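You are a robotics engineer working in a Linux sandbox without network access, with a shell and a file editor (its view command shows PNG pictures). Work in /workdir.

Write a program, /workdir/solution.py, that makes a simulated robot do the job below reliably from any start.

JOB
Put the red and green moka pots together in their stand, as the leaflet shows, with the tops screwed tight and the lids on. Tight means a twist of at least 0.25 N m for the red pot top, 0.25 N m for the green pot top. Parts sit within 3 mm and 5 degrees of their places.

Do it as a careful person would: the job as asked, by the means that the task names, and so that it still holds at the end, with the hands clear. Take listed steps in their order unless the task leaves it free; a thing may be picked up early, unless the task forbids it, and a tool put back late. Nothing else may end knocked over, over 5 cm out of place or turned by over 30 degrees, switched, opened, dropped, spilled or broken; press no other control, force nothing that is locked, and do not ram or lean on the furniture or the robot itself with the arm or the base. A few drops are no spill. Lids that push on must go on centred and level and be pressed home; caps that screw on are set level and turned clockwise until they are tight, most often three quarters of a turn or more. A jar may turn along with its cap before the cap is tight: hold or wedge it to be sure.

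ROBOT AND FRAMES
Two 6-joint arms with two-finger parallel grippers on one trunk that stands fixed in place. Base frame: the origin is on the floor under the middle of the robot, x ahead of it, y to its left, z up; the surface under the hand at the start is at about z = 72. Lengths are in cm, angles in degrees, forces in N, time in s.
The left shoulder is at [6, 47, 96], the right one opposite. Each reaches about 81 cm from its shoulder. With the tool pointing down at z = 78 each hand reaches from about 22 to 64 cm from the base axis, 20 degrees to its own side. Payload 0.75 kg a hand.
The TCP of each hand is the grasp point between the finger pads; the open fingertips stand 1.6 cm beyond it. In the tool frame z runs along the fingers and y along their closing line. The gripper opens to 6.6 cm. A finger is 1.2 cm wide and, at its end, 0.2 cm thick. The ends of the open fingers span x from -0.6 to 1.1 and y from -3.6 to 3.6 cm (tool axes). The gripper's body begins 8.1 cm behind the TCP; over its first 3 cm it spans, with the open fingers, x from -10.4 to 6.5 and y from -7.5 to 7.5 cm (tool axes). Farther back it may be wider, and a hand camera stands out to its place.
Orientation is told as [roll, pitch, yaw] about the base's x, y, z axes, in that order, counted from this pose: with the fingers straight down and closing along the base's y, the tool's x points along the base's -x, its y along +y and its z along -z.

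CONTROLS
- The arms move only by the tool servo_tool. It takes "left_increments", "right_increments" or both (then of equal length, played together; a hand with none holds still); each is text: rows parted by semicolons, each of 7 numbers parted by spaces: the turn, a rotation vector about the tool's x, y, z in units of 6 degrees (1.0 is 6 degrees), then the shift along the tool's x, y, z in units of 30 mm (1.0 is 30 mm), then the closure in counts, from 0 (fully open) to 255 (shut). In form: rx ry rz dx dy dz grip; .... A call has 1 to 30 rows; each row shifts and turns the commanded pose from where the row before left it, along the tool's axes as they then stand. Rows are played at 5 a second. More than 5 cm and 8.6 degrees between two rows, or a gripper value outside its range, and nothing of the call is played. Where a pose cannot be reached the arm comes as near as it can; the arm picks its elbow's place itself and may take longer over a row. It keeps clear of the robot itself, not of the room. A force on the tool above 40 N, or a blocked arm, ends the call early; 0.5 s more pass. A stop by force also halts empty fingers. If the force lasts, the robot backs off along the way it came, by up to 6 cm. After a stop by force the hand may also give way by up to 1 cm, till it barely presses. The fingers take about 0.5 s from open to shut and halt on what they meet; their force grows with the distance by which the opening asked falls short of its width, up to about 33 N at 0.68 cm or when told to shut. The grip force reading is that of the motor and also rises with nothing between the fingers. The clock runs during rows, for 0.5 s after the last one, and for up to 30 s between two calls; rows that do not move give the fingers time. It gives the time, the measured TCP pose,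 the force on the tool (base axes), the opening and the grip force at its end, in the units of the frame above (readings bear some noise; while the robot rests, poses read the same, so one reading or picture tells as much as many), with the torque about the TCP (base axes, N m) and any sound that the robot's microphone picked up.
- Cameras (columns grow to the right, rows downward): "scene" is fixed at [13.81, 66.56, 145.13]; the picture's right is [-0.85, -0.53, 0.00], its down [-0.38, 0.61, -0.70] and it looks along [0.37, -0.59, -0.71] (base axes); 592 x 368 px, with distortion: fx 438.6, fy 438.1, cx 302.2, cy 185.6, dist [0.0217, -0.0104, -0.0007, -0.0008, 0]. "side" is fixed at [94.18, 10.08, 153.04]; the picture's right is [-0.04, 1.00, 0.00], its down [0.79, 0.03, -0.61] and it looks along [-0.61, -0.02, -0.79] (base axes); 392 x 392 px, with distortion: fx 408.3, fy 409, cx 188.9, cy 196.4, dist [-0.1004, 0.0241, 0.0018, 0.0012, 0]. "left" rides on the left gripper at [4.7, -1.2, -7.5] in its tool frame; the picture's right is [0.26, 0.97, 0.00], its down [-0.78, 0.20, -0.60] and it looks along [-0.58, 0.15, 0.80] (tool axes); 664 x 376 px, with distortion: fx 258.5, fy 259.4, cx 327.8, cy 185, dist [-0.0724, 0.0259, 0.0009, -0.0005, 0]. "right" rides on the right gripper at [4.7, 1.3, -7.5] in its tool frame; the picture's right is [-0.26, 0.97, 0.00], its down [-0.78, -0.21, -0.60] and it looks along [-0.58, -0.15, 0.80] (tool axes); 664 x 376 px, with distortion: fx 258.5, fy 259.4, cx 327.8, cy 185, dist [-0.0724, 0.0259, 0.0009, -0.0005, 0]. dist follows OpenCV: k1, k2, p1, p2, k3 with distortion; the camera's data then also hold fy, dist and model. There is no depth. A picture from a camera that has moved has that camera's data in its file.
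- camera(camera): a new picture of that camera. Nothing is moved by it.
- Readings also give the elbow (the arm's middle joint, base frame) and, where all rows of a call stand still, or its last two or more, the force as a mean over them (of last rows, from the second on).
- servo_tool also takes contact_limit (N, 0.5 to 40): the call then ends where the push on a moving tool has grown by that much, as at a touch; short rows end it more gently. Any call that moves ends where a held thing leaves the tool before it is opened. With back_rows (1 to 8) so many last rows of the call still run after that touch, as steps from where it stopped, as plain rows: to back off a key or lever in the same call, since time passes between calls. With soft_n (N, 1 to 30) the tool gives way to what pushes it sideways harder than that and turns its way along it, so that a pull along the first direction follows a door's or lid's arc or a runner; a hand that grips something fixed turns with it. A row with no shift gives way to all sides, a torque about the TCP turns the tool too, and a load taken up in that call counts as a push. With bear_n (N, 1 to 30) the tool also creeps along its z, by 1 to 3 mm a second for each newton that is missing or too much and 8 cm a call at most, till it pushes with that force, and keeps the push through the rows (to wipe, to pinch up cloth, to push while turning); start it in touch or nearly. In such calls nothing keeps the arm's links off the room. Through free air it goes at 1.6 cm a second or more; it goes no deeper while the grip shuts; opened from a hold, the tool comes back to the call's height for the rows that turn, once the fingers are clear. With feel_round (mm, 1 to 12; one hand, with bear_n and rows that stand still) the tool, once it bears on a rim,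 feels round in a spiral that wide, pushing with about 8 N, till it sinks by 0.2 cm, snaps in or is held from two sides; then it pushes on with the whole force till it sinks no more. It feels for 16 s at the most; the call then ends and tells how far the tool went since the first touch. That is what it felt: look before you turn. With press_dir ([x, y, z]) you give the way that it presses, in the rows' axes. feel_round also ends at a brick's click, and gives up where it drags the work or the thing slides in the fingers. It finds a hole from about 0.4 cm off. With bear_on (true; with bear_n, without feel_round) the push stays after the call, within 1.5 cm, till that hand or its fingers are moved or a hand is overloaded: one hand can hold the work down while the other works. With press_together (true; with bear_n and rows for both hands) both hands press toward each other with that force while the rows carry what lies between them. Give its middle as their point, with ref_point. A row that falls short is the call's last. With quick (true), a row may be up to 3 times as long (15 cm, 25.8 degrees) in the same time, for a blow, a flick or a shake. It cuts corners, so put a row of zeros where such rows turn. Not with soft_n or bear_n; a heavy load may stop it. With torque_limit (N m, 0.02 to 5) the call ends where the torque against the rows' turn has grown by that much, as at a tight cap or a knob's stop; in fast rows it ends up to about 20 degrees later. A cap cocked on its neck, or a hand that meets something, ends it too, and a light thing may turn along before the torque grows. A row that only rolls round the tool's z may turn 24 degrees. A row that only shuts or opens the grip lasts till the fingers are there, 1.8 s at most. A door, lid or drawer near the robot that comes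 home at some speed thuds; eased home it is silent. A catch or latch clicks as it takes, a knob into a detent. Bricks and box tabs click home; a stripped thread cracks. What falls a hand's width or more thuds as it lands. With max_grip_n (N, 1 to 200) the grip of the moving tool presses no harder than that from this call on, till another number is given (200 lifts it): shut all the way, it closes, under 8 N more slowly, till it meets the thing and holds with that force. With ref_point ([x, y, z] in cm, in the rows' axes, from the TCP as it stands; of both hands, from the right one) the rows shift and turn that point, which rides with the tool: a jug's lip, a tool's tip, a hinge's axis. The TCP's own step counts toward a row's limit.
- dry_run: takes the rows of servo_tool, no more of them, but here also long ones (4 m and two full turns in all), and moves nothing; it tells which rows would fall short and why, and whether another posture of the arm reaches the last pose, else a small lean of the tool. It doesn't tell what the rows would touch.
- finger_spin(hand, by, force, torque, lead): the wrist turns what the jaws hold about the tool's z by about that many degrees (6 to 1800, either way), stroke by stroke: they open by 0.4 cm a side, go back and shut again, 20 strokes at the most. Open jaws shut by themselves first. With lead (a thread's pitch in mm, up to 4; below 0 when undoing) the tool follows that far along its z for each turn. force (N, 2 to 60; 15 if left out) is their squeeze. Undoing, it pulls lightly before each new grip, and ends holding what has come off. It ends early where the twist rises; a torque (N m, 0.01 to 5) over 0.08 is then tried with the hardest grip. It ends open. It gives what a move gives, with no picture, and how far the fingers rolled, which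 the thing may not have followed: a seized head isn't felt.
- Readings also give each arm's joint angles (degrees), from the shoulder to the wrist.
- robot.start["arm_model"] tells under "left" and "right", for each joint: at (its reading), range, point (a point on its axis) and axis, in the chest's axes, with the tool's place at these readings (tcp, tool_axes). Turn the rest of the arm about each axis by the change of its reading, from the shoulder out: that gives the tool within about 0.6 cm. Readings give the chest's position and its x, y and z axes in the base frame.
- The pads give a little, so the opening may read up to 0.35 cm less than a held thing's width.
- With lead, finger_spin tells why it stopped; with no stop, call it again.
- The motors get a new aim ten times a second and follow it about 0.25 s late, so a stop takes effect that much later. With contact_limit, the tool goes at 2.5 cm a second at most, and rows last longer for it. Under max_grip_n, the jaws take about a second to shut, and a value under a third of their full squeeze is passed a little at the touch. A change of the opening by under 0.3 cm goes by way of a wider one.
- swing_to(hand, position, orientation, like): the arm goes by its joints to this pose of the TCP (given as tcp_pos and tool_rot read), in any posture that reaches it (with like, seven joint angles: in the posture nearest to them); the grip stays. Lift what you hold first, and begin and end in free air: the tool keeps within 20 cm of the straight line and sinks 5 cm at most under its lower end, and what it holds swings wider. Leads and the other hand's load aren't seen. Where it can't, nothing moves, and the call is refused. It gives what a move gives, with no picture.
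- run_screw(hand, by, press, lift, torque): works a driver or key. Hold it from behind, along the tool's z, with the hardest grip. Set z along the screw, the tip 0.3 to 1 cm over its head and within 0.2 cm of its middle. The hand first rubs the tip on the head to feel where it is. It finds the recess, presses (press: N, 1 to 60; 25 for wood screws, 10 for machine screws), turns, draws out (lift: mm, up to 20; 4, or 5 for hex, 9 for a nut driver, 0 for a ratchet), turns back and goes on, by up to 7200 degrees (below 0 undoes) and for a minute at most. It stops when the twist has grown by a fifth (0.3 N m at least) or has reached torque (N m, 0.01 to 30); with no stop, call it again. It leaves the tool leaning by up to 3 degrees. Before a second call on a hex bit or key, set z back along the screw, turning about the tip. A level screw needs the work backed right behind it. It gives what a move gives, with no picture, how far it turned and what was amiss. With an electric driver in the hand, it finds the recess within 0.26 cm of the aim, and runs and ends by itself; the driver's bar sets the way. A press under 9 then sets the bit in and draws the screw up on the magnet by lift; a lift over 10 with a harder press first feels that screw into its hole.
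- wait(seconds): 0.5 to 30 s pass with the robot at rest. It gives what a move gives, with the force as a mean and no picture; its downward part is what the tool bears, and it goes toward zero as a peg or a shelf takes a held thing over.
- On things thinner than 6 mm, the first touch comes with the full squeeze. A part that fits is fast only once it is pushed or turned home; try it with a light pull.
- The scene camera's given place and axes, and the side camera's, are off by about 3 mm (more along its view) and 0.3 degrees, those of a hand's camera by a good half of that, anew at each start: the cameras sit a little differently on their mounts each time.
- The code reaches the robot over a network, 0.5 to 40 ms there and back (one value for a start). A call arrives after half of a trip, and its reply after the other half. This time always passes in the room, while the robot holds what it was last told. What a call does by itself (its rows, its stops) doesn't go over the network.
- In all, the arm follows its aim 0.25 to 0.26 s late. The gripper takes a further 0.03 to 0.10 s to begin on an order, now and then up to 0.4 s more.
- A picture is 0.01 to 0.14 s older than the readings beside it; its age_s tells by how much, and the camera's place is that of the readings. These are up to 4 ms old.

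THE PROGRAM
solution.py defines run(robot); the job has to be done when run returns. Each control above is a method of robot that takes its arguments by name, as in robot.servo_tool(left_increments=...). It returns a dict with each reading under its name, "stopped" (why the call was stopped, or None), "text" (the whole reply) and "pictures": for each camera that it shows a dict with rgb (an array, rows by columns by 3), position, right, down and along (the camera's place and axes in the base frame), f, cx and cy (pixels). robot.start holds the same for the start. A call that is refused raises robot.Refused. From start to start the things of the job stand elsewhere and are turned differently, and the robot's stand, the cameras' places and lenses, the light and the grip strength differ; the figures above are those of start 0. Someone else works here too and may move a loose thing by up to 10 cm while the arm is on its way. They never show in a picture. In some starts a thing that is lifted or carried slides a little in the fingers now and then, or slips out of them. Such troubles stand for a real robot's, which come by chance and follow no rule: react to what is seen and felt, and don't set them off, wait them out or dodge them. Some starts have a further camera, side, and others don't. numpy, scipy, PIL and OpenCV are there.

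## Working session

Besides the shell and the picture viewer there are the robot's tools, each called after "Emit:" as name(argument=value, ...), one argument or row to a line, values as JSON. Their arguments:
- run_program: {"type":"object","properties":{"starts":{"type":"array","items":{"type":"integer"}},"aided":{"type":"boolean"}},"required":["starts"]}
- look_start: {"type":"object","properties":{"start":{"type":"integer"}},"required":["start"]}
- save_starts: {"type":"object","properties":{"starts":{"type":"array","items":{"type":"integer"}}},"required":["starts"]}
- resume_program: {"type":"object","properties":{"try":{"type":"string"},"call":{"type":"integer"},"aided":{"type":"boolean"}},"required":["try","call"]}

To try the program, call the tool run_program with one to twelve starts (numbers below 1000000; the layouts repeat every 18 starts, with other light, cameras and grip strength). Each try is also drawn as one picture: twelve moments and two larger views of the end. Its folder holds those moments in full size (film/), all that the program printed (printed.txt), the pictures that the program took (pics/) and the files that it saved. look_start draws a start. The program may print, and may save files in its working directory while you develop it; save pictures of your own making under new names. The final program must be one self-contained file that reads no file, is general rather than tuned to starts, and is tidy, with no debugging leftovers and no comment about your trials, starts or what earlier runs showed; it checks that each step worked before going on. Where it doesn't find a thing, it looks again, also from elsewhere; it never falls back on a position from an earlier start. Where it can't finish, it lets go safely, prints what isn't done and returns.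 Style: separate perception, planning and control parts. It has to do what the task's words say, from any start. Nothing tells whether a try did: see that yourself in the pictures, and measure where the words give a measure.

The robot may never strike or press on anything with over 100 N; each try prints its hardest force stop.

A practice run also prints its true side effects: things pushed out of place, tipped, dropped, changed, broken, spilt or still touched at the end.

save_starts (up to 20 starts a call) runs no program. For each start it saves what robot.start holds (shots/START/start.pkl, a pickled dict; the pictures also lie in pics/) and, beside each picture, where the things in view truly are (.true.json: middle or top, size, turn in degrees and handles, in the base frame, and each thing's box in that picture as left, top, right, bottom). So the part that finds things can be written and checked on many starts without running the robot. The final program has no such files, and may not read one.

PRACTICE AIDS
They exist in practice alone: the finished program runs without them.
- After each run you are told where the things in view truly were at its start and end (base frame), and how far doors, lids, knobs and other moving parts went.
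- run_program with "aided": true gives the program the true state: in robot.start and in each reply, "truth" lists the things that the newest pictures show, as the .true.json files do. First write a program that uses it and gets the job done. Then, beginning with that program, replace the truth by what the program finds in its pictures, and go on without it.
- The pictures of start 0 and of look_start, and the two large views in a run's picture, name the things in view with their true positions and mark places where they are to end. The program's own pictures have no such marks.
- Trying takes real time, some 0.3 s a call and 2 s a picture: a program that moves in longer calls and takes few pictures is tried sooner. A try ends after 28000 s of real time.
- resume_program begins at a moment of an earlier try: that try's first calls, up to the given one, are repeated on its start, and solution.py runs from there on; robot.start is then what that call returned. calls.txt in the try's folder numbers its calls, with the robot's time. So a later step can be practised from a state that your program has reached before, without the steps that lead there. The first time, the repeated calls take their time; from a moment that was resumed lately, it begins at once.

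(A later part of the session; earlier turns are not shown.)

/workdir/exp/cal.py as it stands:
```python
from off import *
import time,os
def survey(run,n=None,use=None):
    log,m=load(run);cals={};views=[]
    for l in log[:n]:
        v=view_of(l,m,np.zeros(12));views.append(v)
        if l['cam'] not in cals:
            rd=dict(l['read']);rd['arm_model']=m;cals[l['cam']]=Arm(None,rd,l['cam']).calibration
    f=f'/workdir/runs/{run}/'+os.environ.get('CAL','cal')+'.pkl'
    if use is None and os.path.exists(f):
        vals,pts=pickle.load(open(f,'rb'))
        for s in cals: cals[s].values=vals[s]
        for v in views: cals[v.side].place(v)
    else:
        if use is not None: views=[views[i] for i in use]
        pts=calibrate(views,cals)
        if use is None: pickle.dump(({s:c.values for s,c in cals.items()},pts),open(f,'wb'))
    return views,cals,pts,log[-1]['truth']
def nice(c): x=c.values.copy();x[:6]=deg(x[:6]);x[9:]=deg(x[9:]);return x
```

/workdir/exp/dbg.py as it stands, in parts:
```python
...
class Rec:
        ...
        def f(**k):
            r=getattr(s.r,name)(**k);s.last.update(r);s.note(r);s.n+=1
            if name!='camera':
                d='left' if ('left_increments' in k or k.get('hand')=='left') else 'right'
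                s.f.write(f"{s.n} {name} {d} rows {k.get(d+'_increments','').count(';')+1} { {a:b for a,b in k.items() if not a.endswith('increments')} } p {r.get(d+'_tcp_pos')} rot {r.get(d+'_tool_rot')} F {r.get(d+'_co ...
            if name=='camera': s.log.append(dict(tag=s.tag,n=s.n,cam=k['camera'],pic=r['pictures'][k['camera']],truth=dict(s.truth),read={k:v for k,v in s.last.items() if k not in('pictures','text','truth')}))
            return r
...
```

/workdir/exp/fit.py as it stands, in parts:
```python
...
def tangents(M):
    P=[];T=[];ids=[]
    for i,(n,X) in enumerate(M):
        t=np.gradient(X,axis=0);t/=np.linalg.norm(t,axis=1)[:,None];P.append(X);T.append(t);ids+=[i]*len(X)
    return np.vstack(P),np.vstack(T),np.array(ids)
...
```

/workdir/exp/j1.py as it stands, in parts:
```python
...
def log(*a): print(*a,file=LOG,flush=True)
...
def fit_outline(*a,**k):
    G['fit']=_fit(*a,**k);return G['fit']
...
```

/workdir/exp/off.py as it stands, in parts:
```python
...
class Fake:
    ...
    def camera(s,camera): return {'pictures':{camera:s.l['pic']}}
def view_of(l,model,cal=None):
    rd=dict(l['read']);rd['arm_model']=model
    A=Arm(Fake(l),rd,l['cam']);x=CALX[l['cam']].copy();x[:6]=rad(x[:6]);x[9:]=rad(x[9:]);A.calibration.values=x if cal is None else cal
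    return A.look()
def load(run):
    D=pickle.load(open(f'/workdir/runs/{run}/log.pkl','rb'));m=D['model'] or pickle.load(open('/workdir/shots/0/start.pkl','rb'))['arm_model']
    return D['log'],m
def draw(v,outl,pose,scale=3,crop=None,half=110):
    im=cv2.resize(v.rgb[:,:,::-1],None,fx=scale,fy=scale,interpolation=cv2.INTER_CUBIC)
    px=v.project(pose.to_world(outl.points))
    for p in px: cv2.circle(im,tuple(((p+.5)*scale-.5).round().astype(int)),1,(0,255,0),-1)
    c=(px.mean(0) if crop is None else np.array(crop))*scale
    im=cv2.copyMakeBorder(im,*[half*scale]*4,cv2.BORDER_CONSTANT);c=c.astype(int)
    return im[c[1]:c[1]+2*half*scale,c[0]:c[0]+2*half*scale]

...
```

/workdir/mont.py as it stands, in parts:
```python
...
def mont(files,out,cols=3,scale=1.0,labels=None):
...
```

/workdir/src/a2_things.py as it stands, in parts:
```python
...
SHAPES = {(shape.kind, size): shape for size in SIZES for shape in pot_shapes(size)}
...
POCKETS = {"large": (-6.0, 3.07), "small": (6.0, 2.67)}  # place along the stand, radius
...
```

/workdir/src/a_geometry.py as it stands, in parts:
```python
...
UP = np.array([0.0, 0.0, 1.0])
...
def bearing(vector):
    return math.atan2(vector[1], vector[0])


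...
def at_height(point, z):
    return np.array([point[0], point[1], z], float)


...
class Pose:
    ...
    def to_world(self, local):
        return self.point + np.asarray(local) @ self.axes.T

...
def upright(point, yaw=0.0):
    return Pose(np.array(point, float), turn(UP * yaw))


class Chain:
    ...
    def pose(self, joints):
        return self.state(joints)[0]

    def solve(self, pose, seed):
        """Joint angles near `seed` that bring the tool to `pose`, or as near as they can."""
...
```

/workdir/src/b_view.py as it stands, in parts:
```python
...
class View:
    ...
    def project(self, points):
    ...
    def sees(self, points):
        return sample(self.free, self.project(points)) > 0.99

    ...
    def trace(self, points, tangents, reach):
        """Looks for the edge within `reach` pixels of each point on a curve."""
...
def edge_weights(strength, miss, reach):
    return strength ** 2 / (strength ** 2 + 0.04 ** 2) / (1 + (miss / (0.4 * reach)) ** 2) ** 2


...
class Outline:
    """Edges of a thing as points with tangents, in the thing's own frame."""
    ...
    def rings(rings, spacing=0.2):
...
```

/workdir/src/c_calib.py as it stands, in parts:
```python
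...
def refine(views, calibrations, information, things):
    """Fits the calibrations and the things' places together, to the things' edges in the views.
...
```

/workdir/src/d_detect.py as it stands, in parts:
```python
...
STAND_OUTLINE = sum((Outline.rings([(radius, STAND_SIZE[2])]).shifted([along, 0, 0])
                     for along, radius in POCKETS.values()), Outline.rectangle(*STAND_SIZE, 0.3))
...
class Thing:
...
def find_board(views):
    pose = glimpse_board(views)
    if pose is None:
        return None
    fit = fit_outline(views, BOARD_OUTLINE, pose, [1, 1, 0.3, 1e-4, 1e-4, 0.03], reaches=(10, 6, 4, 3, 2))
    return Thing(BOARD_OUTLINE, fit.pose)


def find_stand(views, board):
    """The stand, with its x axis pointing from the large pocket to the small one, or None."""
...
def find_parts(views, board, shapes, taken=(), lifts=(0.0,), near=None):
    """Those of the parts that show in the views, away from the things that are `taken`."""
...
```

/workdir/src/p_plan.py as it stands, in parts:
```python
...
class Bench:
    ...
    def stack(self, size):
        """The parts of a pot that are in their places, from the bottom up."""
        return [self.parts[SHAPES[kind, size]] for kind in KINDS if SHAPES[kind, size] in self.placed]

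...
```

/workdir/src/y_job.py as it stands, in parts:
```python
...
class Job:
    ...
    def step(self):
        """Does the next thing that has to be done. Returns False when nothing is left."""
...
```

Emit:
run_program(
  starts=[16],
  aided=true,
)

```text
start 16: the program ran to its end; ended at 880 s after 637 calls; force stops 0; side effects: none; picture: runs/020_start16/film.png
truly, at the start (base frame, cm): pot stand middle [40.2, 22.9, 74.4], turned -90.0 degrees; large boiler middle [28.6, 36.6, 76.3], turned -90.0 degrees; large filled funnel middle [53.8, 20.0, 75.9], turned 148.0 degrees; large gasket middle [29.8, 19.0, 73.6], turned -122.0 degrees; large filter plate middle [51.1, 37.0, 74.5], turned -90.0 degrees; red pot lid middle [28.4, 48.2, 74.7], turned 149.0 degrees; small boiler middle [30.3, 10.3, 75.9], turned -32.0 degrees; small filled funnel middle [54.1, 27.0, 75.5], turned -178.0 degrees; small gasket middle [28.6, 27.4, 73.6], turned -90.0 degrees; small filter plate middle [51.3, 9.0, 74.5], turned -90.0 degrees; green pot lid middle [29.8, -1.1, 74.7], turned -18.0 degrees; red pot top middle [41.5, 45.5, 76.9], turned 125.0 degrees; green pot top middle [42.7, 5.1, 76.4], turned 106.0 degrees; walnut divider middle [32.7, -17.5, 73.0], turned -90.0 degrees; moka parts board middle [39.7, 22.9, 73.4], turned -90.0 degrees; red napkin middle [46.1, 59.2, 73.6]
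truly, at the end (base frame, cm): pot stand middle [40.2, 22.9, 74.4], turned -90.0 degrees; large boiler middle [40.2, 28.9, 77.8], turned -93.0 degrees; large filled funnel middle [40.2, 28.9, 78.4], turned 151.0 degrees; large gasket middle [40.2, 28.9, 81.0], turned -110.0 degrees; large filter plate middle [40.2, 29.0, 81.8], turned -105.0 degrees; red pot lid middle [28.4, 48.2, 74.7], turned 149.0 degrees; small boiler middle [40.2, 16.9, 77.4], turned -17.0 degrees; small filled funnel middle [40.3, 16.9, 78.0], turned 162.0 degrees; small gasket middle [40.3, 16.9, 80.2], turned -90.0 degrees; small filter plate middle [51.3, 9.0, 74.5], turned -90.0 degrees; green pot lid middle [29.8, -1.1, 74.7], turned -18.0 degrees; red pot top middle [41.5, 45.5, 76.9], turned 125.0 degrees; green pot top middle [42.7, 5.1, 76.4], turned 106.0 degrees; yellow bar cloth middle [30.4, 60.4, 74.1]; red napkin middle [46.1, 59.2, 73.6]; moka parts board middle [39.7, 22.9, 73.4], turned -90.0 degrees
Setback: the large boiler isn't where it was
Setback: the large boiler isn't where it was
Setback: the large boiler isn't where it was
Setback: the large plate isn't in the hand as it was
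Setback: the large plate isn't where it was
Setback: the large plate isn't where it was
Setback: the large plate isn't where it was
Setback: the large plate isn't where it was
Setback: the large plate isn't where it was
Setback: the large plate isn't where it was
Not finished: the large plate isn't where it was
calls 637 pics 158 t 880.2 real 863
```

```bash
cd /workdir; cut -c1-200 runs/020_start16/log.txt | head -120
```

```text
== step at call 46 t 67 real 81
pick large boiler left lean 0 yaw -26->-28 cost 0.0 spot None
  [22 #49] step/pick large boiler [28.14 36.49 73.34] d [0.04 0.05 0.  ] tilt [0.1 0. ] sup 0.85 seen 1.00  | true [28.6 36.6 73.2] off [-0.46 -0.11  0.14] t0 y-90.0
  settle True 5 [ 0.08 -0.04 -3.79] [-0.13  0.1  -0.19]
  sink left -0.04 13 [ 0.27 -0.12] p [27.94 36.58 78.3 ] F [-2.2, 1.1, 4.5] M [0.07, 0.22, 0.03] w 6.61 0.1
  grip (0.0, 20) p [28.06 36.52 78.26] F [-0.7, -0.6, 7.7] M [-0.03, 0.15, -0.02] w 5.87 19.2 
  [23 #70] check_hold/check_hold large boiler [28.23 36.4  73.35] d [ 0.09 -0.09  0.02] tilt [ 0.3 -0.1] sup 0.75 seen 0.85  | true [28.6 36.5 73.2] off [-0.37 -0.1   0.15] t0 y-90.0
    grasp [-0.23 -0.04  4.91] [0.  0.1]
  rise 3 [-0.15  0.09  0.87] 
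== step at call 73 t 118 real 113
  [24 #75] check_hold/check_hold large boiler [41.24 28.5  78.06] d [-0.01  0.04 -0.02] tilt [-0.6 -0.7] sup 0.83 seen 0.85  | true [41.7 28.5 77.8] off [-0.46  0.    0.26] t1 y-92.0
    grasp [-0.21 -0.01  4.93] [ 0.2 -0.4]
  [24 #75] check_stack/check_stand stand [39.76 22.85 73.32] d [ 0.06 -0.   -0.02] tilt [-0.   0.1] sup 0.77 seen 0.43  | true [40.2 22.9 73.2] off [-0.44 -0.05  0.12] t0 y-90.0
  settle True 7 [-0.01 -0.04 -2.02] [-0.24 -0.05  0.14]
  sink left 0.66 18 [-0.1  -0.03] p [39.65 29.02 79.82] F [0.3, -0.4, 9.1] M [0.27, 0.25, 0.04] w 5.87 19.4
  [25 #102] check_hold/check_hold large boiler [39.78 28.86 74.91] d [-0.02 -0.01  0.02] tilt [0.3 0.2] sup 0.83 seen 0.86  | true [40.2 29.  74.7] off [-0.42 -0.14  0.21] t0 y-92.0
    grasp [-0.2  -0.03  4.91] [-0.1 -0.3]
  [25 #102] put_in_place/check_stand stand [39.7  22.83 73.31] d [-0.06 -0.02 -0.02] tilt [0. 0.] sup 0.79 seen 0.24  | true [40.2 22.9 73.2] off [-0.5  -0.07  0.11] t0 y-90.0
  grip (6.6,) p [39.59 29.03 79.6 ] F [1.5, -0.9, 4.5] M [0.03, 0.15, 0.03] w 6.62 0.0 
  rise 8 [-0.09 -0.02  3.24] 
  [26 #113] put_in_place/let_go large boiler [39.65 28.9  74.96] d [-0.13  0.04  0.05] tilt [ 1.  -0.2] sup 0.73 seen 1.00  | true [40.2 28.9 74.7] off [-0.55 -0.    0.26] t0 y-92.0
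== step at call 113 t 151 real 149
pick small boiler left lean 0 yaw -57->-42 cost 0.0 spot None
  [27 #115] step/pick small boiler [29.87 10.14 73.44] d [ 0.12 -0.12  0.1 ] tilt [-0.1  0.5] sup 0.73 seen 1.00  | true [30.3 10.3 73.2] off [-0.43 -0.16  0.24] t0 y-32.0
  settle True 2 [ 0.08 -0.11 -3.37] [-0.38 -0.1  -0.27]
  sink left 0.00 10 [-0.02 -0.01] p [29.92 10.13 77.64] F [1.1, -1.6, 2.8] M [0.19, 0.18, -0.02] w 6.62 0.1
  grip (0.0, 20) p [29.95 10.09 77.58] F [4.3, -5.5, 9.4] M [0.27, 0.14, 0.01] w 5.1 19.0 
  [28 #130] check_hold/check_hold small boiler [29.88 10.21 73.45] d [0.01 0.07 0.01] tilt [ 0.1 -0.3] sup 0.63 seen 0.84  | true [30.3 10.3 73.2] off [-0.42 -0.09  0.25] t0 y-32.0
    grasp [ 0.15 -0.    4.12] [-0.4 -0. ]
  rise 4 [-0.02  0.07  1.03] 
== step at call 134 t 169 real 166
  [29 #136] check_hold/check_hold small boiler [40.03 17.2  77.96] d [-0.05  0.02  0.02] tilt [-0.2 -0.1] sup 0.72 seen 0.83  | true [40.5 17.2 77.7] off [-0.47 -0.    0.26] t0 y-17.0
    grasp [ 0.2  -0.02  4.11] [-0.1  0.3]
  [29 #136] check_stack/check_stand stand [39.73 22.87 73.37] d [0.03 0.05 0.04] tilt [-0. -0.] sup 0.87 seen 0.22  | true [40.2 22.9 73.2] off [-0.47 -0.03  0.17] t0 y-90.0
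  settle True 4 [ 0.03 -0.   -1.92] [-0.17 -0.03 -0.17]
  sink left 0.75 16 [ 0.05 -0.02] p [39.9  16.76 79.09] F [-4.7, 4.7, 8.0] M [0.11, 0.21, -0.01] w 5.1 19.2
  [30 #158] check_hold/check_hold small boiler [39.78 16.86 74.98] d [ 0.02 -0.03 -0.01] tilt [-0.1 -0.2] sup 0.77 seen 0.84  | true [40.2 16.9 74.7] off [-0.42 -0.04  0.28] t0 y-17.0
    grasp [ 0.16 -0.02  4.12] [-0.1  0. ]
  [30 #158] put_in_place/check_stand stand [39.81 22.78 73.34] d [ 0.08 -0.1   0.01] tilt [-0. -0.] sup 0.86 seen 0.16  | true [40.2 22.9 73.2] off [-0.39 -0.12  0.14] t0 y-90.0
  grip (6.6,) p [39.85 16.8  78.79] F [-2.7, 1.9, 3.9] M [0.2, 0.12, 0.02] w 6.61 0.0 
  rise 8 [-0.16  0.13  3.02] 
  [31 #169] put_in_place/let_go small boiler [39.66 16.85 75.  ] d [-0.12 -0.01  0.02] tilt [1.  0.1] sup 0.74 seen 1.00  | true [40.2 16.9 74.7] off [-0.54 -0.05  0.3 ] t0 y-17.0
== step at call 169 t 199 real 197
pick large funnel left lean 0 yaw -30->-28 cost 0.0 spot None
  [32 #171] step/pick large funnel [53.47 19.92 73.55] d [ 0.11 -0.03  0.17] tilt [-0.6  0.2] sup 0.91 seen 1.00  | true [53.8 20.  73.2] off [-0.33 -0.08  0.35] t0 y148.0
  settle True 0 [-0.05  0.06 -1.39] [-0.02 -0.27  0.17]
  sink left -0.07 7 [ 0.03 -0.09] p [53.44 20.01 79.78] F [0.2, -0.1, 3.3] M [0.03, 0.2, 0.04] w 6.2 0.1
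  grip (0.0, 12) p [53.37 20.05 79.64] F [-1.0, -0.9, 4.1] M [0.08, 0.19, 0.01] w 4.7 9.6 
  [33 #181] check_hold/check_hold large funnel [53.49 19.96 73.55] d [0.02 0.04 0.01] tilt [-0.5  0.2] sup 0.78 seen 0.82  | true [53.8 20.1 73.2] off [-0.31 -0.14  0.35] t1 y148.0
    grasp [-0.2  -0.04  6.08] [1.  0.1]
  rise 6 [ 0.11 -0.17  1.8 ] 
== step at call 187 t 215 real 210
  [34 #189] check_hold/check_hold large funnel [40.31 23.41 83.15] d [-0.06  0.02 -0.01] tilt [ 0.2 -0.3] sup 0.75 seen 0.80  | true [40.7 23.5 82.8] off [-0.39 -0.09  0.35] t1 y149.0
    grasp [-0.14 -0.05  6.09] [0.7 0.3]
  [34 #189] put_in_place/check_stack large boiler [39.59 28.84 74.82] d [-0.18 -0.04 -0.01] tilt [-0.  0.] sup 0.49 seen 1.00 NONE | true [40.2 28.9 74.7] off [-0.61 -0.06  0.12] t0 y-92.0
!! SETBACK the large boiler isn't where it was | lost stand
== step at call 195 t 233 real 227
  [38 #197] check_hold/check_hold large funnel [39.83 23.45 83.14] d [-0.01  0.01  0.02] tilt [-0.  -0.6] sup 0.71 seen 0.82  | true [40.2 23.5 82.8] off [-0.37 -0.05  0.34] t1 y149.0
    grasp [-0.13 -0.04  6.07] [1.  0.2]
  [38 #197] put_in_place/check_stack large boiler [39.54 28.81 74.86] d [-0.15 -0.12  0.03] tilt [-0.  0.] sup 0.47 seen 1.00 NONE | true [40.2 28.9 74.7] off [-0.66 -0.09  0.16] t0 y-92.0
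!! SETBACK the large boiler isn't where it was | lost stand
== step at call 203 t 254 real 246
  [42 #205] check_hold/check_hold large funnel [39.8  23.47 83.04] d [ 0.01 -0.01 -0.  ] tilt [ 0.4 -0.7] sup 0.68 seen 0.80  | true [40.2 23.5 82.7] off [-0.4  -0.03  0.34] t1 y149.0
    grasp [-0.14 -0.04  6.08] [1.1 0.2]
  [42 #205] put_in_place/check_stack large boiler [39.55 28.82 74.81] d [-0.12 -0.12 -0.02] tilt [-0.  0.] sup 0.49 seen 1.00 NONE | true [40.2 28.9 74.7] off [-0.65 -0.08  0.11] t0 y-92.0
!! SETBACK the large boiler isn't where it was | lost stand
== step at call 211 t 276 real 265
  [46 #213] check_hold/check_hold large funnel [39.66 23.62 83.1 ] d [-0.04  0.04  0.02] tilt [ 0.9 -1. ] sup 0.72 seen 0.80  | true [40.1 23.6 82.7] off [-0.44  0.02  0.4 ] t2 y149.0
    grasp [-0.09 -0.02  6.06] [0.8 0.1]
  [46 #213] put_in_place/check_stack large boiler [39.54 28.84 74.84] d [-0.15 -0.09  0.01] tilt [-0. -0.] sup 0.54 seen 0.97  | true [40.2 28.9 74.7] off [-0.66 -0.06  0.14] t0 y-92.0
  settle True 9 [ 0.03  0.04 -3.44] [-0.07 -0.12  0.08]
  sink left -0.00 19 [-0.05  0.  ] p [39.59 28.85 82.69] F [-2.5, 2.0, 4.7] M [0.08, 0.25, 0.03] w 4.7 10.0
  [47 #243] check_hold/check_hold large funnel [39.41 28.92 76.63] d [-0.19  0.08 -0.01] tilt [ 2.2 -0.9] sup 0.85 seen 0.80  | true [39.9 29.  76.2] off [-0.49 -0.08  0.43] t3 y150.0
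    grasp [ 0.11 -0.04  6.07] [-1.6  0.4]
  [47 #243] put_in_place/check_stand stand [39.7  22.82 73.29] d [-0.06 -0.01 -0.04] tilt [-0. -0.] sup 0.78 seen 0.26  | true [40.2 22.9 73.2] off [-0.5  -0.08  0.09] t0 y-90.0
  grip (6.1499999999999995,) p [39.62 28.79 82.62] F [-0.2, -0.5, 3.7] M [0.15, 0.2, -0.02] w 6.22 0.0 
  rise 4 [-0.35  0.14  1.03] 
  [48 #250] put_in_place/let_go large funnel [39.55 28.89 76.09] d [ 0.14 -0.03  0.27] tilt [ 0.8 -0.2] sup 0.76 seen 1.00  | true [40.1 28.9 75.7] off [-0.55 -0.01  0.39] t0 y152.0
== step at call 250 t 311 real 300
pick small funnel left lean 0 yaw -23->-42 cost 0.0 spot None
  [49 #252] step/pick small funnel [53.79 27.   73.52] d [0.09 0.06 0.15] tilt [-0.5 -0.2] sup 0.85 seen 1.00  | true [54.1 27.  73.2] off [-0.31  0.    0.32] t0 y-178.0
  settle True 2 [ 0.09 -0.03 -1.36] [ 0.03 -0.29 -0.  ]
  sink left 0.08 5 [-0.01 -0.04] p [53.8  27.01 79.1 ] F [3.9, -2.2, 3.2] M [0.04, 0.27, -0.01] w 5.39 0.1
  grip (0.0, 12) p [53.76 26.99 78.94] F [-2.3, 0.8, 5.8] M [0.11, 0.01, -0.03] w 3.89 10.3 
  [50 #262] check_hold/check_hold small funnel [53.74 27.   73.58] d [-0.05 -0.    0.06] tilt [-0.  -0.3] sup 0.79 seen 0.81  | true [54.1 27.  73.2] off [-0.36 -0.    0.38] t0 y-178.0
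    grasp [0.03 0.01 5.36] [-0.2 -0.4]
  rise 6 [-0.12  0.04  1.75] 
== step at call 268 t 327 real 315
  [51 #270] check_hold/check_hold small funnel [43.28 21.1  82.64] d [-0.07  0.01  0.07] tilt [ 0.6 -0.9] sup 0.84 seen 0.80  | true [43.8 21.1 82.2] off [-0.52 -0.    0.44] t0 y163.0
    grasp [ 0.09 -0.02  5.29] [-0.7 -0.3]
  [51 #270] put_in_place/check_stack small boiler [39.78 16.86 74.96] d [ 0.06 -0.05  0.13] tilt [0.  0.1] sup 0.85 seen 1.00  | true [40.2 16.9 74.7] off [-0.42 -0.04  0.26] t0 y-17.0
  settle False 10 [ 0.07  0.05 -3.09] [ 0.   -0.06 -0.  ]
  sink left -0.00 21 [ 0.09 -0.08] p [39.75 16.95 81.92] F [-3.3, 2.5, 3.2] M [0.1, 0.16, 0.01] w 3.89 10.2
  [52 #303] check_hold/check_hold small funnel [39.64 16.96 76.63] d [-0.03 -0.01 -0.  ] tilt [0.3 0.1] sup 0.75 seen 0.79  | true [40.2 17.  76.2] off [-0.56 -0.04  0.43] t1 y163.0
    grasp [ 0.1  -0.04  5.29] [-0.4  0. ]
  [52 #303] put_in_place/check_stand stand [39.79 22.79 73.29] d [ 0.09 -0.03 -0.05] tilt [ 0. -0.] sup 0.91 seen 0.18  | true [40.2 22.9 73.2] off [-0.41 -0.11  0.09] t0 y-90.0
  grip (5.35,) p [39.82 16.86 81.89] F [0.6, -1.5, 3.2] M [0.24, 0.14, 0.02] w 5.41 0.0 
  rise 4 [-0.07  0.13  0.98] 
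  [53 #310] put_in_place/let_go small funnel [39.8  16.79 76.11] d [ 0.16 -0.17  0.28] tilt [ 0.5 -0.2] sup 0.81 seen 1.00  | true [40.2 16.9 75.7] off [-0.4  -0.11  0.41] t0 y163.0
== step at call 310 t 361 real 348
pick large gasket left lean 0 yaw -40->-28 cost 0.0 spot None
  [54 #312] step/pick large gasket [29.39 18.85 73.4 ] d [ 0.04 -0.01  0.03] tilt [-0.1  0.1] sup 0.89 seen 1.00  | true [29.8 19.  73.2] off [-0.41 -0.15  0.2 ] t0 y-122.0
  settle True 6 [ 0.09 -0.01 -1.48] [ 0.23 -0.24  0.08]
  sink left 0.01 5 [-0.01 -0.01] p [29.43 18.83 75.18] F [-1.6, 2.9, 3.8] M [0.05, 0.04, 0.02] w 6.6 0.1
  grip (0.0, 12) p [29.43 18.83 75.18] F [-0.5, 1.5, 2.7] M [0.06, 0.03, -0.04] w 5.2 10.1 
  [55 #326] check_hold/check_hold large gasket [29.38 18.84 73.4 ] d [-0.01 -0.02  0.01] tilt [ 0.4 -0.2] sup 0.89 seen 0.85  | true [29.8 19.  73.2] off [-0.42 -0.16  0.2 ] t0 y-121.0
    grasp [ 0.05 -0.03  1.77] [-0.4  0.2]
  rise 3 [ 0.04 -0.14  0.87] 
== step at call 329 t 378 real 363
  [56 #331] check_hold/check_hold large gasket [39.77 23.37 83.17] d [-0.02  0.05  0.02] tilt [ 0.8 -0.8] sup 0.70 seen 0.85  | true [40.2 23.4 82.9] off [-0.43 -0.03  0.27] t0 y-110.0
    grasp [0.08 0.   1.76] [-1.1  0.3]
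  [56 #331] put_in_place/check_stack large funnel [39.66 28.83 76.  ] d [ 0.03 -0.04  0.17] tilt [-0.  -0.1] sup 0.79 seen 0.98  | true [40.1 28.9 75.7] off [-0.44 -0.07  0.3 ] t0 y152.0
  settle True 9 [ 0.05 -0.01 -1.61] [ 0.05 -0.2   0.17]
  sink left 0.52 16 [-0.02 -0.05] p [39.71 28.84 82.41] F [-4.6, 5.8, 12.1] M [0.17, 0.25, -0.05] w 5.25 11.0
  [57 #358] check_hold/check_hold large gasket [39.65 28.88 80.86] d [-0.02  0.    0.21] tilt [ 0.6 -1.7] sup 0.69 seen 0.85  | true [40.1 28.9 80.6] off [-0.45 -0.02  0.26] t0 y-109.0
    grasp [ 0.1  -0.    1.54] [-2.4 -0.6]
  [57 #358] put_in_place/check_stand stand [39.7  22.82 73.29] d [-0.09  0.02 -0.04] tilt [-0. -0.] sup 0.80 seen 0.25  | true [40.2 22.9 73.2] off [-0.5  -0.08  0.09] t0 y-90.0
  grip (6.6,) p [39.54 28.61 81.94] F [-0.5, 0.6, 3.9] M [0.08, 0.25, 0.06] w 6.59 0.1 
  rise 4 [-0.11  0.06  1.13] 
  [58 #365] put_in_place/let_go large gasket [39.66 28.87 80.92] d [ 0.01 -0.01  0.05] tilt [ 0.4 -0.7] sup 0.74 seen 1.00  | true [40.1 28.9 80.6] off [-0.44 -0.03  0.32] t0 y-109.0
```

```bash
cd /workdir; sed -n 120,260p runs/020_start16/log.txt | grep -v "settle\|  rise\|  grip" | cut -c1-200 | head -70; ls -l --time-style=full-iso runs/020_start16/pics/*.png | awk '{print $7,$9}' | sed 's/\.[0-9]* .*pics.//' | sed -n '1p;10p;22p;26p;27p;28p;29p;30p;31p;32p;60p;100p;150p'; nproc; uptime
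```

```text
  [58 #365] put_in_place/let_go large gasket [39.66 28.87 80.92] d [ 0.01 -0.01  0.05] tilt [ 0.4 -0.7] sup 0.74 seen 1.00  | true [40.1 28.9 80.6] off [-0.44 -0.03  0.32] t0 y-109.0
== step at call 365 t 408 real 408
pick small gasket left lean 0 yaw -42->-42 cost 0.0 spot None
  [59 #367] step/pick small gasket [28.24 27.28 73.39] d [0.05 0.03 0.04] tilt [-0.2  0. ] sup 0.86 seen 1.00  | true [28.6 27.4 73.2] off [-0.36 -0.12  0.19] t0 y-90.0
  sink left -0.01 6 [-0.07  0.07] p [28.35 27.18 75.16] F [-2.9, 1.3, 4.4] M [0.18, 0.17, -0.04] w 6.0 0.2
  [60 #381] check_hold/check_hold small gasket [28.26 27.32 73.38] d [ 0.02  0.04 -0.01] tilt [ 0.5 -0.2] sup 0.84 seen 0.83  | true [28.7 27.4 73.2] off [-0.44 -0.08  0.18] t0 y-90.0
    grasp [ 0.22 -0.01  1.76] [-0.9  0.2]
== step at call 384 t 425 real 425
  [61 #386] check_hold/check_hold small gasket [37.49 12.51 82.32] d [ 0.01 -0.    0.04] tilt [ 0.4 -0.7] sup 0.84 seen 0.83  | true [37.9 12.6 82. ] off [-0.41 -0.09  0.32] t1 y-90.0
    grasp [ 0.21 -0.01  1.72] [-1.1  0.3]
  [61 #386] put_in_place/check_stack small funnel [39.86 16.78 75.99] d [0.03 0.   0.16] tilt [-0.1 -0. ] sup 0.70 seen 0.81  | true [40.2 16.9 75.7] off [-0.34 -0.12  0.29] t0 y163.0
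  sink left 0.70 9 [-0.07 -0.05] p [40.05 16.72 81.75] F [0.5, 0.5, 10.8] M [0.2, 0.25, 0.03] w 4.48 9.6
  [62 #400] check_hold/check_hold small gasket [39.91 16.84 80.  ] d [-0.03  0.01 -0.03] tilt [ 0.5 -0.4] sup 0.63 seen 0.83  | true [40.3 16.9 79.8] off [-0.39 -0.06  0.2 ] t0 y-90.0
    grasp [ 0.24 -0.02  1.74] [-2.1  0.4]
  [62 #400] put_in_place/check_stand stand [39.76 22.82 73.35] d [0.07 0.   0.02] tilt [-0.  0.] sup 0.92 seen 0.16  | true [40.2 22.9 73.2] off [-0.44 -0.08  0.15] t0 y-90.0
  [63 #408] put_in_place/let_go small gasket [39.84 16.88 80.08] d [-0.06  0.04  0.07] tilt [ 0.4 -0.4] sup 0.75 seen 1.00  | true [40.3 16.9 79.8] off [-0.46 -0.02  0.28] t0 y-90.0
== step at call 408 t 447 real 453
pick large plate left lean 0 yaw -13->-28 cost 2.5 spot None
  [64 #410] step/pick large plate [50.78 36.94 73.99] d [ 0.13  0.01 -0.03] tilt [ 0.  -0.2] sup 0.91 seen 0.91  | true [51.1 37.  73.9] off [-0.32 -0.06  0.09] t0 y-90.0
  sink left 0.02 5 [-0.02 -0.11] p [50.84 37.04 76.01] F [-0.7, 0.1, 3.9] M [0.02, 0.29, 0.07] w 2.6 0.0
  [65 #418] check_hold/check_hold large plate [50.78 36.91 74.04] d [ 0.01 -0.04  0.05] tilt [-0.1 -0.7] sup 1.00 seen 0.50  | true [51.1 37.  73.9] off [-0.32 -0.09  0.14] t0 y-90.0
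    grasp [-0.01  0.03  1.85] [-0.2 -0.8]
== step at call 422 t 461 real 467
  [66 #424] check_hold/check_hold large plate [40.32 23.23 84.16] d [-0.03 -0.04  0.06] tilt [ 0.1 -1.2] sup 0.81 seen 0.51  | true [40.7 23.4 84. ] off [-0.38 -0.17  0.16] t0 y-105.0
    grasp [-0.   -0.02  1.79] [-0.7 -1.4]
  [66 #424] put_in_place/check_stack large gasket [39.7  28.82 80.83] d [ 0.04 -0.05  0.09] tilt [-0.  0.] sup 0.72 seen 1.00  | true [40.1 28.9 80.6] off [-0.4  -0.08  0.23] t0 y-109.0
  sink left 0.61 13 [-0.16  0.03] p [39.86 28.85 83.12] F [-0.4, -1.2, 10.5] M [0.18, 0.05, 0.04] w 1.08 12.8
  [67 #445] check_hold/check_hold large plate [39.54 29.09 81.52] d [-0.33  0.31  0.18] tilt [-0.4  0.1] sup 0.30 seen 0.57 NONE | true [40.2 28.9 81.2] off [-0.66  0.19  0.32] t0 y-105.0
!! SETBACK the large plate isn't in the hand as it was | lost large plate
== step at call 501 t 579 real 599
pick large plate left lean 0 yaw 18->-28 cost 0.0 spot None
  [93 #504] step/pick large plate [31.09 55.19 74.83] d [-0.06 -0.07  0.  ] tilt [-0.1 -0. ] sup 0.22 seen 0.97 NONE | true [40.2 29.  81.2] off [-9.11 26.19 -6.37] t0 y-105.0
!! SETBACK the large plate isn't where it was | lost large plate
== step at call 510 t 609 real 623
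pick large plate left lean 0 yaw 17->-28 cost 0.0 spot None
  [97 #512] step/pick large plate [35.31 55.85 74.02] d [-0.01 -0.12 -0.01] tilt [ 0.1 -0. ] sup 0.21 seen 0.90 NONE | true [40.2 29.  81.2] off [-4.89 26.85 -7.18] t0 y-105.0
!! SETBACK the large plate isn't where it was | lost large plate
== step at call 563 t 710 real 723
pick large plate left lean 0 yaw 18->-28 cost 0.0 spot None
  [123 #566] step/pick large plate [31.12 55.19 74.83] d [ 0.02 -0.04 -0.  ] tilt [0. 0.] sup 0.16 seen 0.97 NONE | true [40.2 29.  81.2] off [-9.08 26.19 -6.37] t0 y-105.0
!! SETBACK the large plate isn't where it was | lost large plate
== step at call 572 t 740 real 746
pick large plate left lean 0 yaw 30->-28 cost 0.0 spot None
  [127 #574] step/pick large plate [33.6  62.86 75.74] d [-0.02  0.02  0.  ] tilt [ 0. -0.] sup 0.19 seen 0.96 NONE | true [40.2 29.  81.2] off [-6.6  33.86 -5.46] t0 y-105.0
!! SETBACK the large plate isn't where it was | lost large plate
== step at call 580 t 762 real 762
pick large plate left lean 0 yaw 37->-28 cost 0.0 spot None
  [131 #582] step/pick large plate [49.27 79.09 72.13] d [-0.74 -0.57 -0.  ] tilt [ 0. -0.] sup 0.31 seen 1.00 NONE | true [40.2 29.  81.2] off [ 9.07 50.09 -9.07] t0 y-105.0
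!! SETBACK the large plate isn't where it was | lost large plate
== step at call 633 t 864 real 854
pick large plate left lean 0 yaw 18->-28 cost 0.0 spot None
  [157 #636] step/pick large plate [31.15 55.23 74.83] d [-0.05 -0.03 -0.  ] tilt [ 0. -0.] sup 0.25 seen 0.99 NONE | true [40.2 29.  81.2] off [-9.05 26.23 -6.37] t0 y-105.0
00:00:00000_left.png
00:00:00016_left.png
00:00:00047_right.png
00:00:00057_right.png
00:00:00061_left.png
00:00:00085_left.png
00:00:00091_left.png
00:00:00121_left.png
00:00:00133_left.png
00:00:00135_left.png
00:00:00362_left.png
00:00:00553_left.png
00:00:00661_left.png
2
 20:40:30 up  3:26,  0 users,  load average: 0.00, 0.00, 0.09
```

```bash
cd /workdir; cat > exp/fv.py <<'E'
"""show logged fits: fv.py RUN pic[:k] ..."""
from off import *
import glob
def loadfits(run):
    d=glob.glob(f'/workdir/runs/{run}*')[0];D=pickle.load(open(d+'/log.pkl','rb'));return D
def fview(D,f,mask=True):
    v=view_of(D['log'][f['pic']],D['model'],f['cal'])
    if mask: v.free=np.unpackbits(f['free'])[:v.free.size].reshape(v.free.shape).astype(np.float32)
    return v
def thing_of(f,which='prior'):
    sh=f['key'] and SHAPES[f['key']];return Thing(Outline.rings(sh.rings) if sh else STAND_OUTLINE,Pose(*f[which]),sh)
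if __name__=='__main__':
    D=loadfits(sys.argv[1]);ims=[];lab=[]
    for a in sys.argv[2:]:
        p,k=(list(map(int,a.split(':')))+[0])[:2];f=[f for f in D['fits'] if f['pic']==p][k];v=fview(D,f);t=thing_of(f,'fit')
        o=Outline(t.outline.points[::2],t.outline.tangents[::2]);o=Outline(o.points[v.sees(t.pose.to_world(o.points))],None)
        ims.append(cv2.resize(draw(v,o,t.pose,3,half=85 if t.shape else 170),(510,510)));lab.append(f'{a} {t} {f["support"]:.2f}')
    mont(ims,'/workdir/v/m.png',min(3,len(ims)),1,lab)
E
cat mont.py; cd exp; python3 fv.py 020_start16 34:1 26 66 67 57 51:1
```

```text
import cv2,numpy as np,sys
def mont(files,out,cols=3,scale=1.0,labels=None):
    ims=[cv2.imread(f) if isinstance(f,str) else f for f in files]
    ims=[cv2.resize(i,None,fx=scale,fy=scale,interpolation=cv2.INTER_CUBIC if scale>1 else cv2.INTER_AREA) if scale!=1 else i.copy() for i in ims]
    h=max(i.shape[0] for i in ims);w=max(i.shape[1] for i in ims)
    rows=(len(ims)+cols-1)//cols
    M=np.zeros((rows*h,cols*w,3),np.uint8)
    for k,i in enumerate(ims):
        if labels: cv2.putText(i,str(labels[k]),(3,14),0,0.5,(0,255,255),1)
        M[k//cols*h:k//cols*h+i.shape[0],k%cols*w:k%cols*w+i.shape[1]]=i
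    cv2.imwrite(out,M)
```

View /workdir/v/m.png

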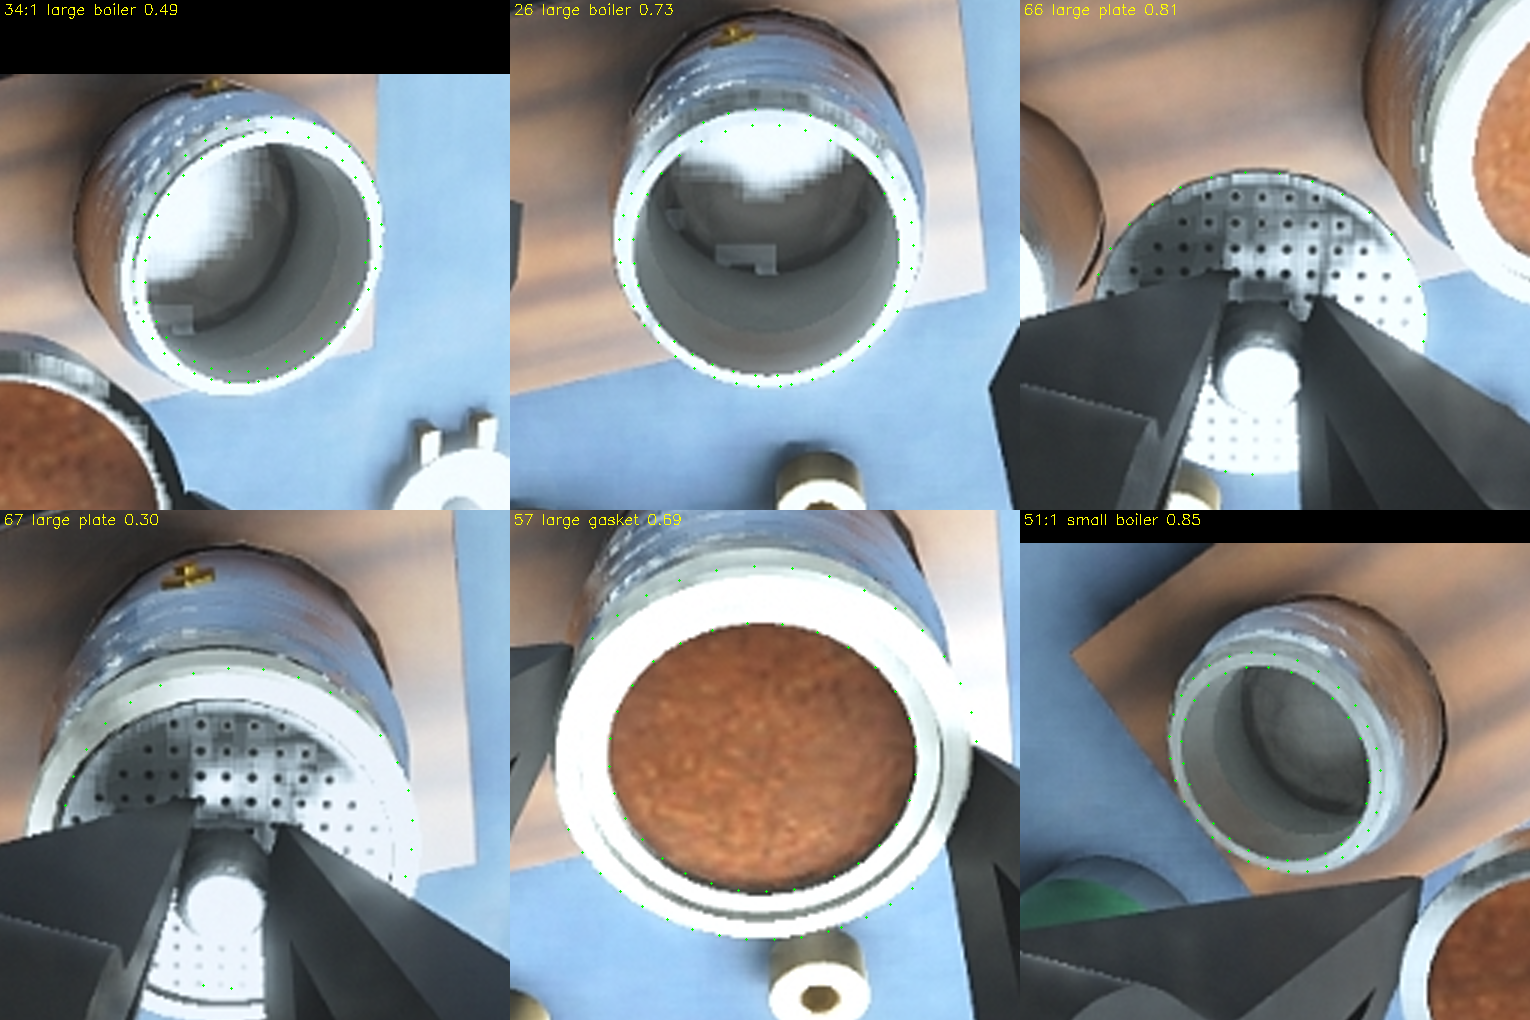

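```bash
cd /workdir/exp; export OMP_NUM_THREADS=1 OPENBLAS_NUM_THREADS=1; du -sh ../runs/020_start16; cat > dims.py <<'E'
"""free fit of each ring (x,y,z,r) in the survey views"""
from cal import *
import glob
def ringfit(views,c,r,bleed=0.1,side=None):
    c=np.array(c,float)
    for reach in (2,1.5,1.5):
        o=Outline.rings([(r,0)],.1);rad_=o.points/r;pts=c+o.points;rows=[];off=[];st=[]
        for v in views:
            t=v.trace(pts,o.tangents,reach);face=((v.camera.point-pts)*rad_).sum(1)
            m=np.ones(len(pts)) if side is None else (face*side>0)
            rows.append(np.c_[t.slope,(t.slope*rad_).sum(1)]);off.append(t.offset+t.sign*bleed);st.append(t.strength*m)
        rows,off,st=np.vstack(rows),np.concatenate(off),np.concatenate(st);step=np.zeros(4)
        for _ in range(4):
            w=rows.T*edge_weights(st,off-rows@step,reach);step=np.linalg.solve(w@rows+np.eye(4),w@off)
        c+=step[:3];r+=step[3]
    return c,r
if __name__=='__main__':
    res={}
    for run in sys.argv[2:]:
        views,cals,info,T=survey(run);B=find_board(views);S=find_stand(views,B.pose);B.pose.point[2]=S.pose.point[2]
        F=find_parts(views,B.pose,list(SHAPES.values()));refine(views,cals,info,[S,*F.values()]);z0=S.pose.point[2]
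        pickle.dump(({s:c.values for s,c in cals.items()},{(s.kind,s.size):(t.pose.point,t.pose.axes) for s,t in F.items()},(S.pose.point,S.pose.axes)),open(f'/workdir/runs/{run}/found.pkl','wb'))
        for sh,t in F.items():
            for i,(r,h) in enumerate(sh.rings):
                c,r2=ringfit(views,t.pose.point+UP*h,r);res.setdefault((sh.kind,sh.size,i,r,h),[]).append((r2-r,c[2]-t.pose.point[2]-h))
        for z,(al,r) in POCKETS.items():
            c,r2=ringfit(views,S.pose.to_world([al,0,2.4]),r);res.setdefault(('pocket',z,0,r,2.4),[]).append((r2-r,c[2]-z0-2.4))
    pickle.dump(res,open(sys.argv[1],'wb'))
E
(python3 dims.py /tmp/d1.pkl 019_start{9,10,11,12,13} & python3 dims.py /tmp/d2.pkl 019_start{14,15,16,17,21}; wait); python3 - <<'E'
import pickle,numpy as np
a,b=(pickle.load(open(f'/tmp/d{i}.pkl','rb')) for i in(1,2))
for k in sorted(a):
    v=np.array(a[k]+b[k]);print(k[:3],'r %.2f h %.2f'%k[3:],'dr %.3f±%.3f dh %.3f±%.3f'%(np.median(v[:,0]),v[:,0].std(),np.median(v[:,1]),v[:,1].std()))
E
```

```text
174M	../runs/020_start16
('boiler', 'large', 0) r 2.40 h 6.20 dr 0.021±0.049 dh -0.005±0.063
('boiler', 'large', 1) r 2.17 h 6.20 dr 0.013±0.015 dh 0.004±0.033
('boiler', 'small', 0) r 2.00 h 5.40 dr 0.034±0.035 dh 0.044±0.059
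('boiler', 'small', 1) r 1.77 h 5.40 dr -0.002±0.015 dh -0.018±0.070
('funnel', 'large', 0) r 2.40 h 5.25 dr 0.027±0.011 dh 0.020±0.019
('funnel', 'large', 1) r 2.02 h 5.25 dr 0.003±0.013 dh 0.030±0.027
('funnel', 'small', 0) r 2.00 h 4.45 dr 0.032±0.016 dh 0.019±0.049
('funnel', 'small', 1) r 1.62 h 4.45 dr 0.008±0.020 dh 0.041±0.044
('gasket', 'large', 0) r 2.65 h 0.80 dr 0.022±0.012 dh -0.052±0.031
('gasket', 'large', 1) r 1.95 h 0.55 dr 0.003±0.014 dh 0.005±0.022
('gasket', 'small', 0) r 2.25 h 0.80 dr 0.034±0.012 dh -0.064±0.040
('gasket', 'small', 1) r 1.55 h 0.55 dr -0.000±0.009 dh -0.013±0.029
('lid', 'large', 0) r 3.10 h 0.80 dr 0.008±0.012 dh -0.045±0.054
('lid', 'large', 1) r 0.57 h 3.10 dr 0.053±0.031 dh -0.100±0.155
('lid', 'small', 0) r 2.70 h 0.80 dr -0.007±0.008 dh -0.007±0.063
('lid', 'small', 1) r 0.57 h 3.10 dr -0.011±0.026 dh 0.076±0.087
('plate', 'large', 0) r 2.25 h 0.15 dr -0.006±0.009 dh -0.003±0.039
('plate', 'small', 0) r 1.85 h 0.15 dr -0.002±0.013 dh 0.043±0.033
('pocket', 'large', 0) r 3.07 h 2.40 dr 0.024±0.012 dh -0.063±0.025
('pocket', 'small', 0) r 2.67 h 2.40 dr 0.021±0.013 dh -0.025±0.034
('top', 'large', 0) r 3.10 h 7.40 dr 0.019±0.025 dh -0.019±0.039
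('top', 'large', 1) r 2.87 h 7.40 dr -0.005±0.027 dh -0.006±0.063
('top', 'large', 2) r 0.42 h 6.20 dr -0.008±0.020 dh -0.041±0.062
('top', 'small', 0) r 2.70 h 6.40 dr 0.018±0.016 dh -0.025±0.028
('top', 'small', 1) r 2.47 h 6.40 dr -0.003±0.013 dh 0.017±0.039
('top', 'small', 2) r 0.42 h 5.20 dr -0.006±0.012 dh -0.001±0.044
```

```bash
cd /workdir/exp; export OMP_NUM_THREADS=1 OPENBLAS_NUM_THREADS=1; cat > prof.py <<'E'
"""unwrapped ring profile: prof.py RUN pic:k ...  (radius vs angle at the first ring's height)"""
from fv import *
D=loadfits(sys.argv[1]);S=pickle.load(open(glob.glob(f'/workdir/runs/{sys.argv[1]}*')[0]+'/states.pkl','rb'));floor=S[min(S)]['board'][0][2];ims=[];lab=[]
for a in sys.argv[2:]:
    p,k=(list(map(int,a.split(':')))+[0])[:2];f=[f for f in D['fits'] if f['pic']==p][k];v=fview(D,f);t=thing_of(f,'fit');r0,h0=t.shape.rings[0]
    P=t.pose;lift=.7*(t.shape.kind=='plate');P=upright(at_height(P.point,floor+lift));fit=fit_outline([v],t.outline,P,[1,1,1e-3,1e-3,1e-3,1e-3]);P=fit.pose
    an=bearing(v.camera.point-P.point)+np.linspace(-np.pi,np.pi,720);rr=np.arange(r0+.8,r0-1.0,-.01)
    pts=P.point+np.stack([rr[:,None]*np.cos(an),rr[:,None]*np.sin(an),h0+0*rr[:,None]*an],-1)
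    im=cv2.remap(v.rgb[:,:,::-1],np.float32(v.project(pts)),None,cv2.INTER_CUBIC)
    for r,h in t.shape.rings:
        if abs(h-h0)<.01 and r>r0-1: im[int(round((r0+.8-r)*100)),::6]=(0,255,0)
    ims.append(im);lab.append(f'{a} {t} {fit.support:.2f}')
mont(ims,'/workdir/v/m.png',2,1,lab)
E
python3 prof.py 020_start16 32 33 49 50 22 27 54 59 64 65
```

```text
(no output)
```

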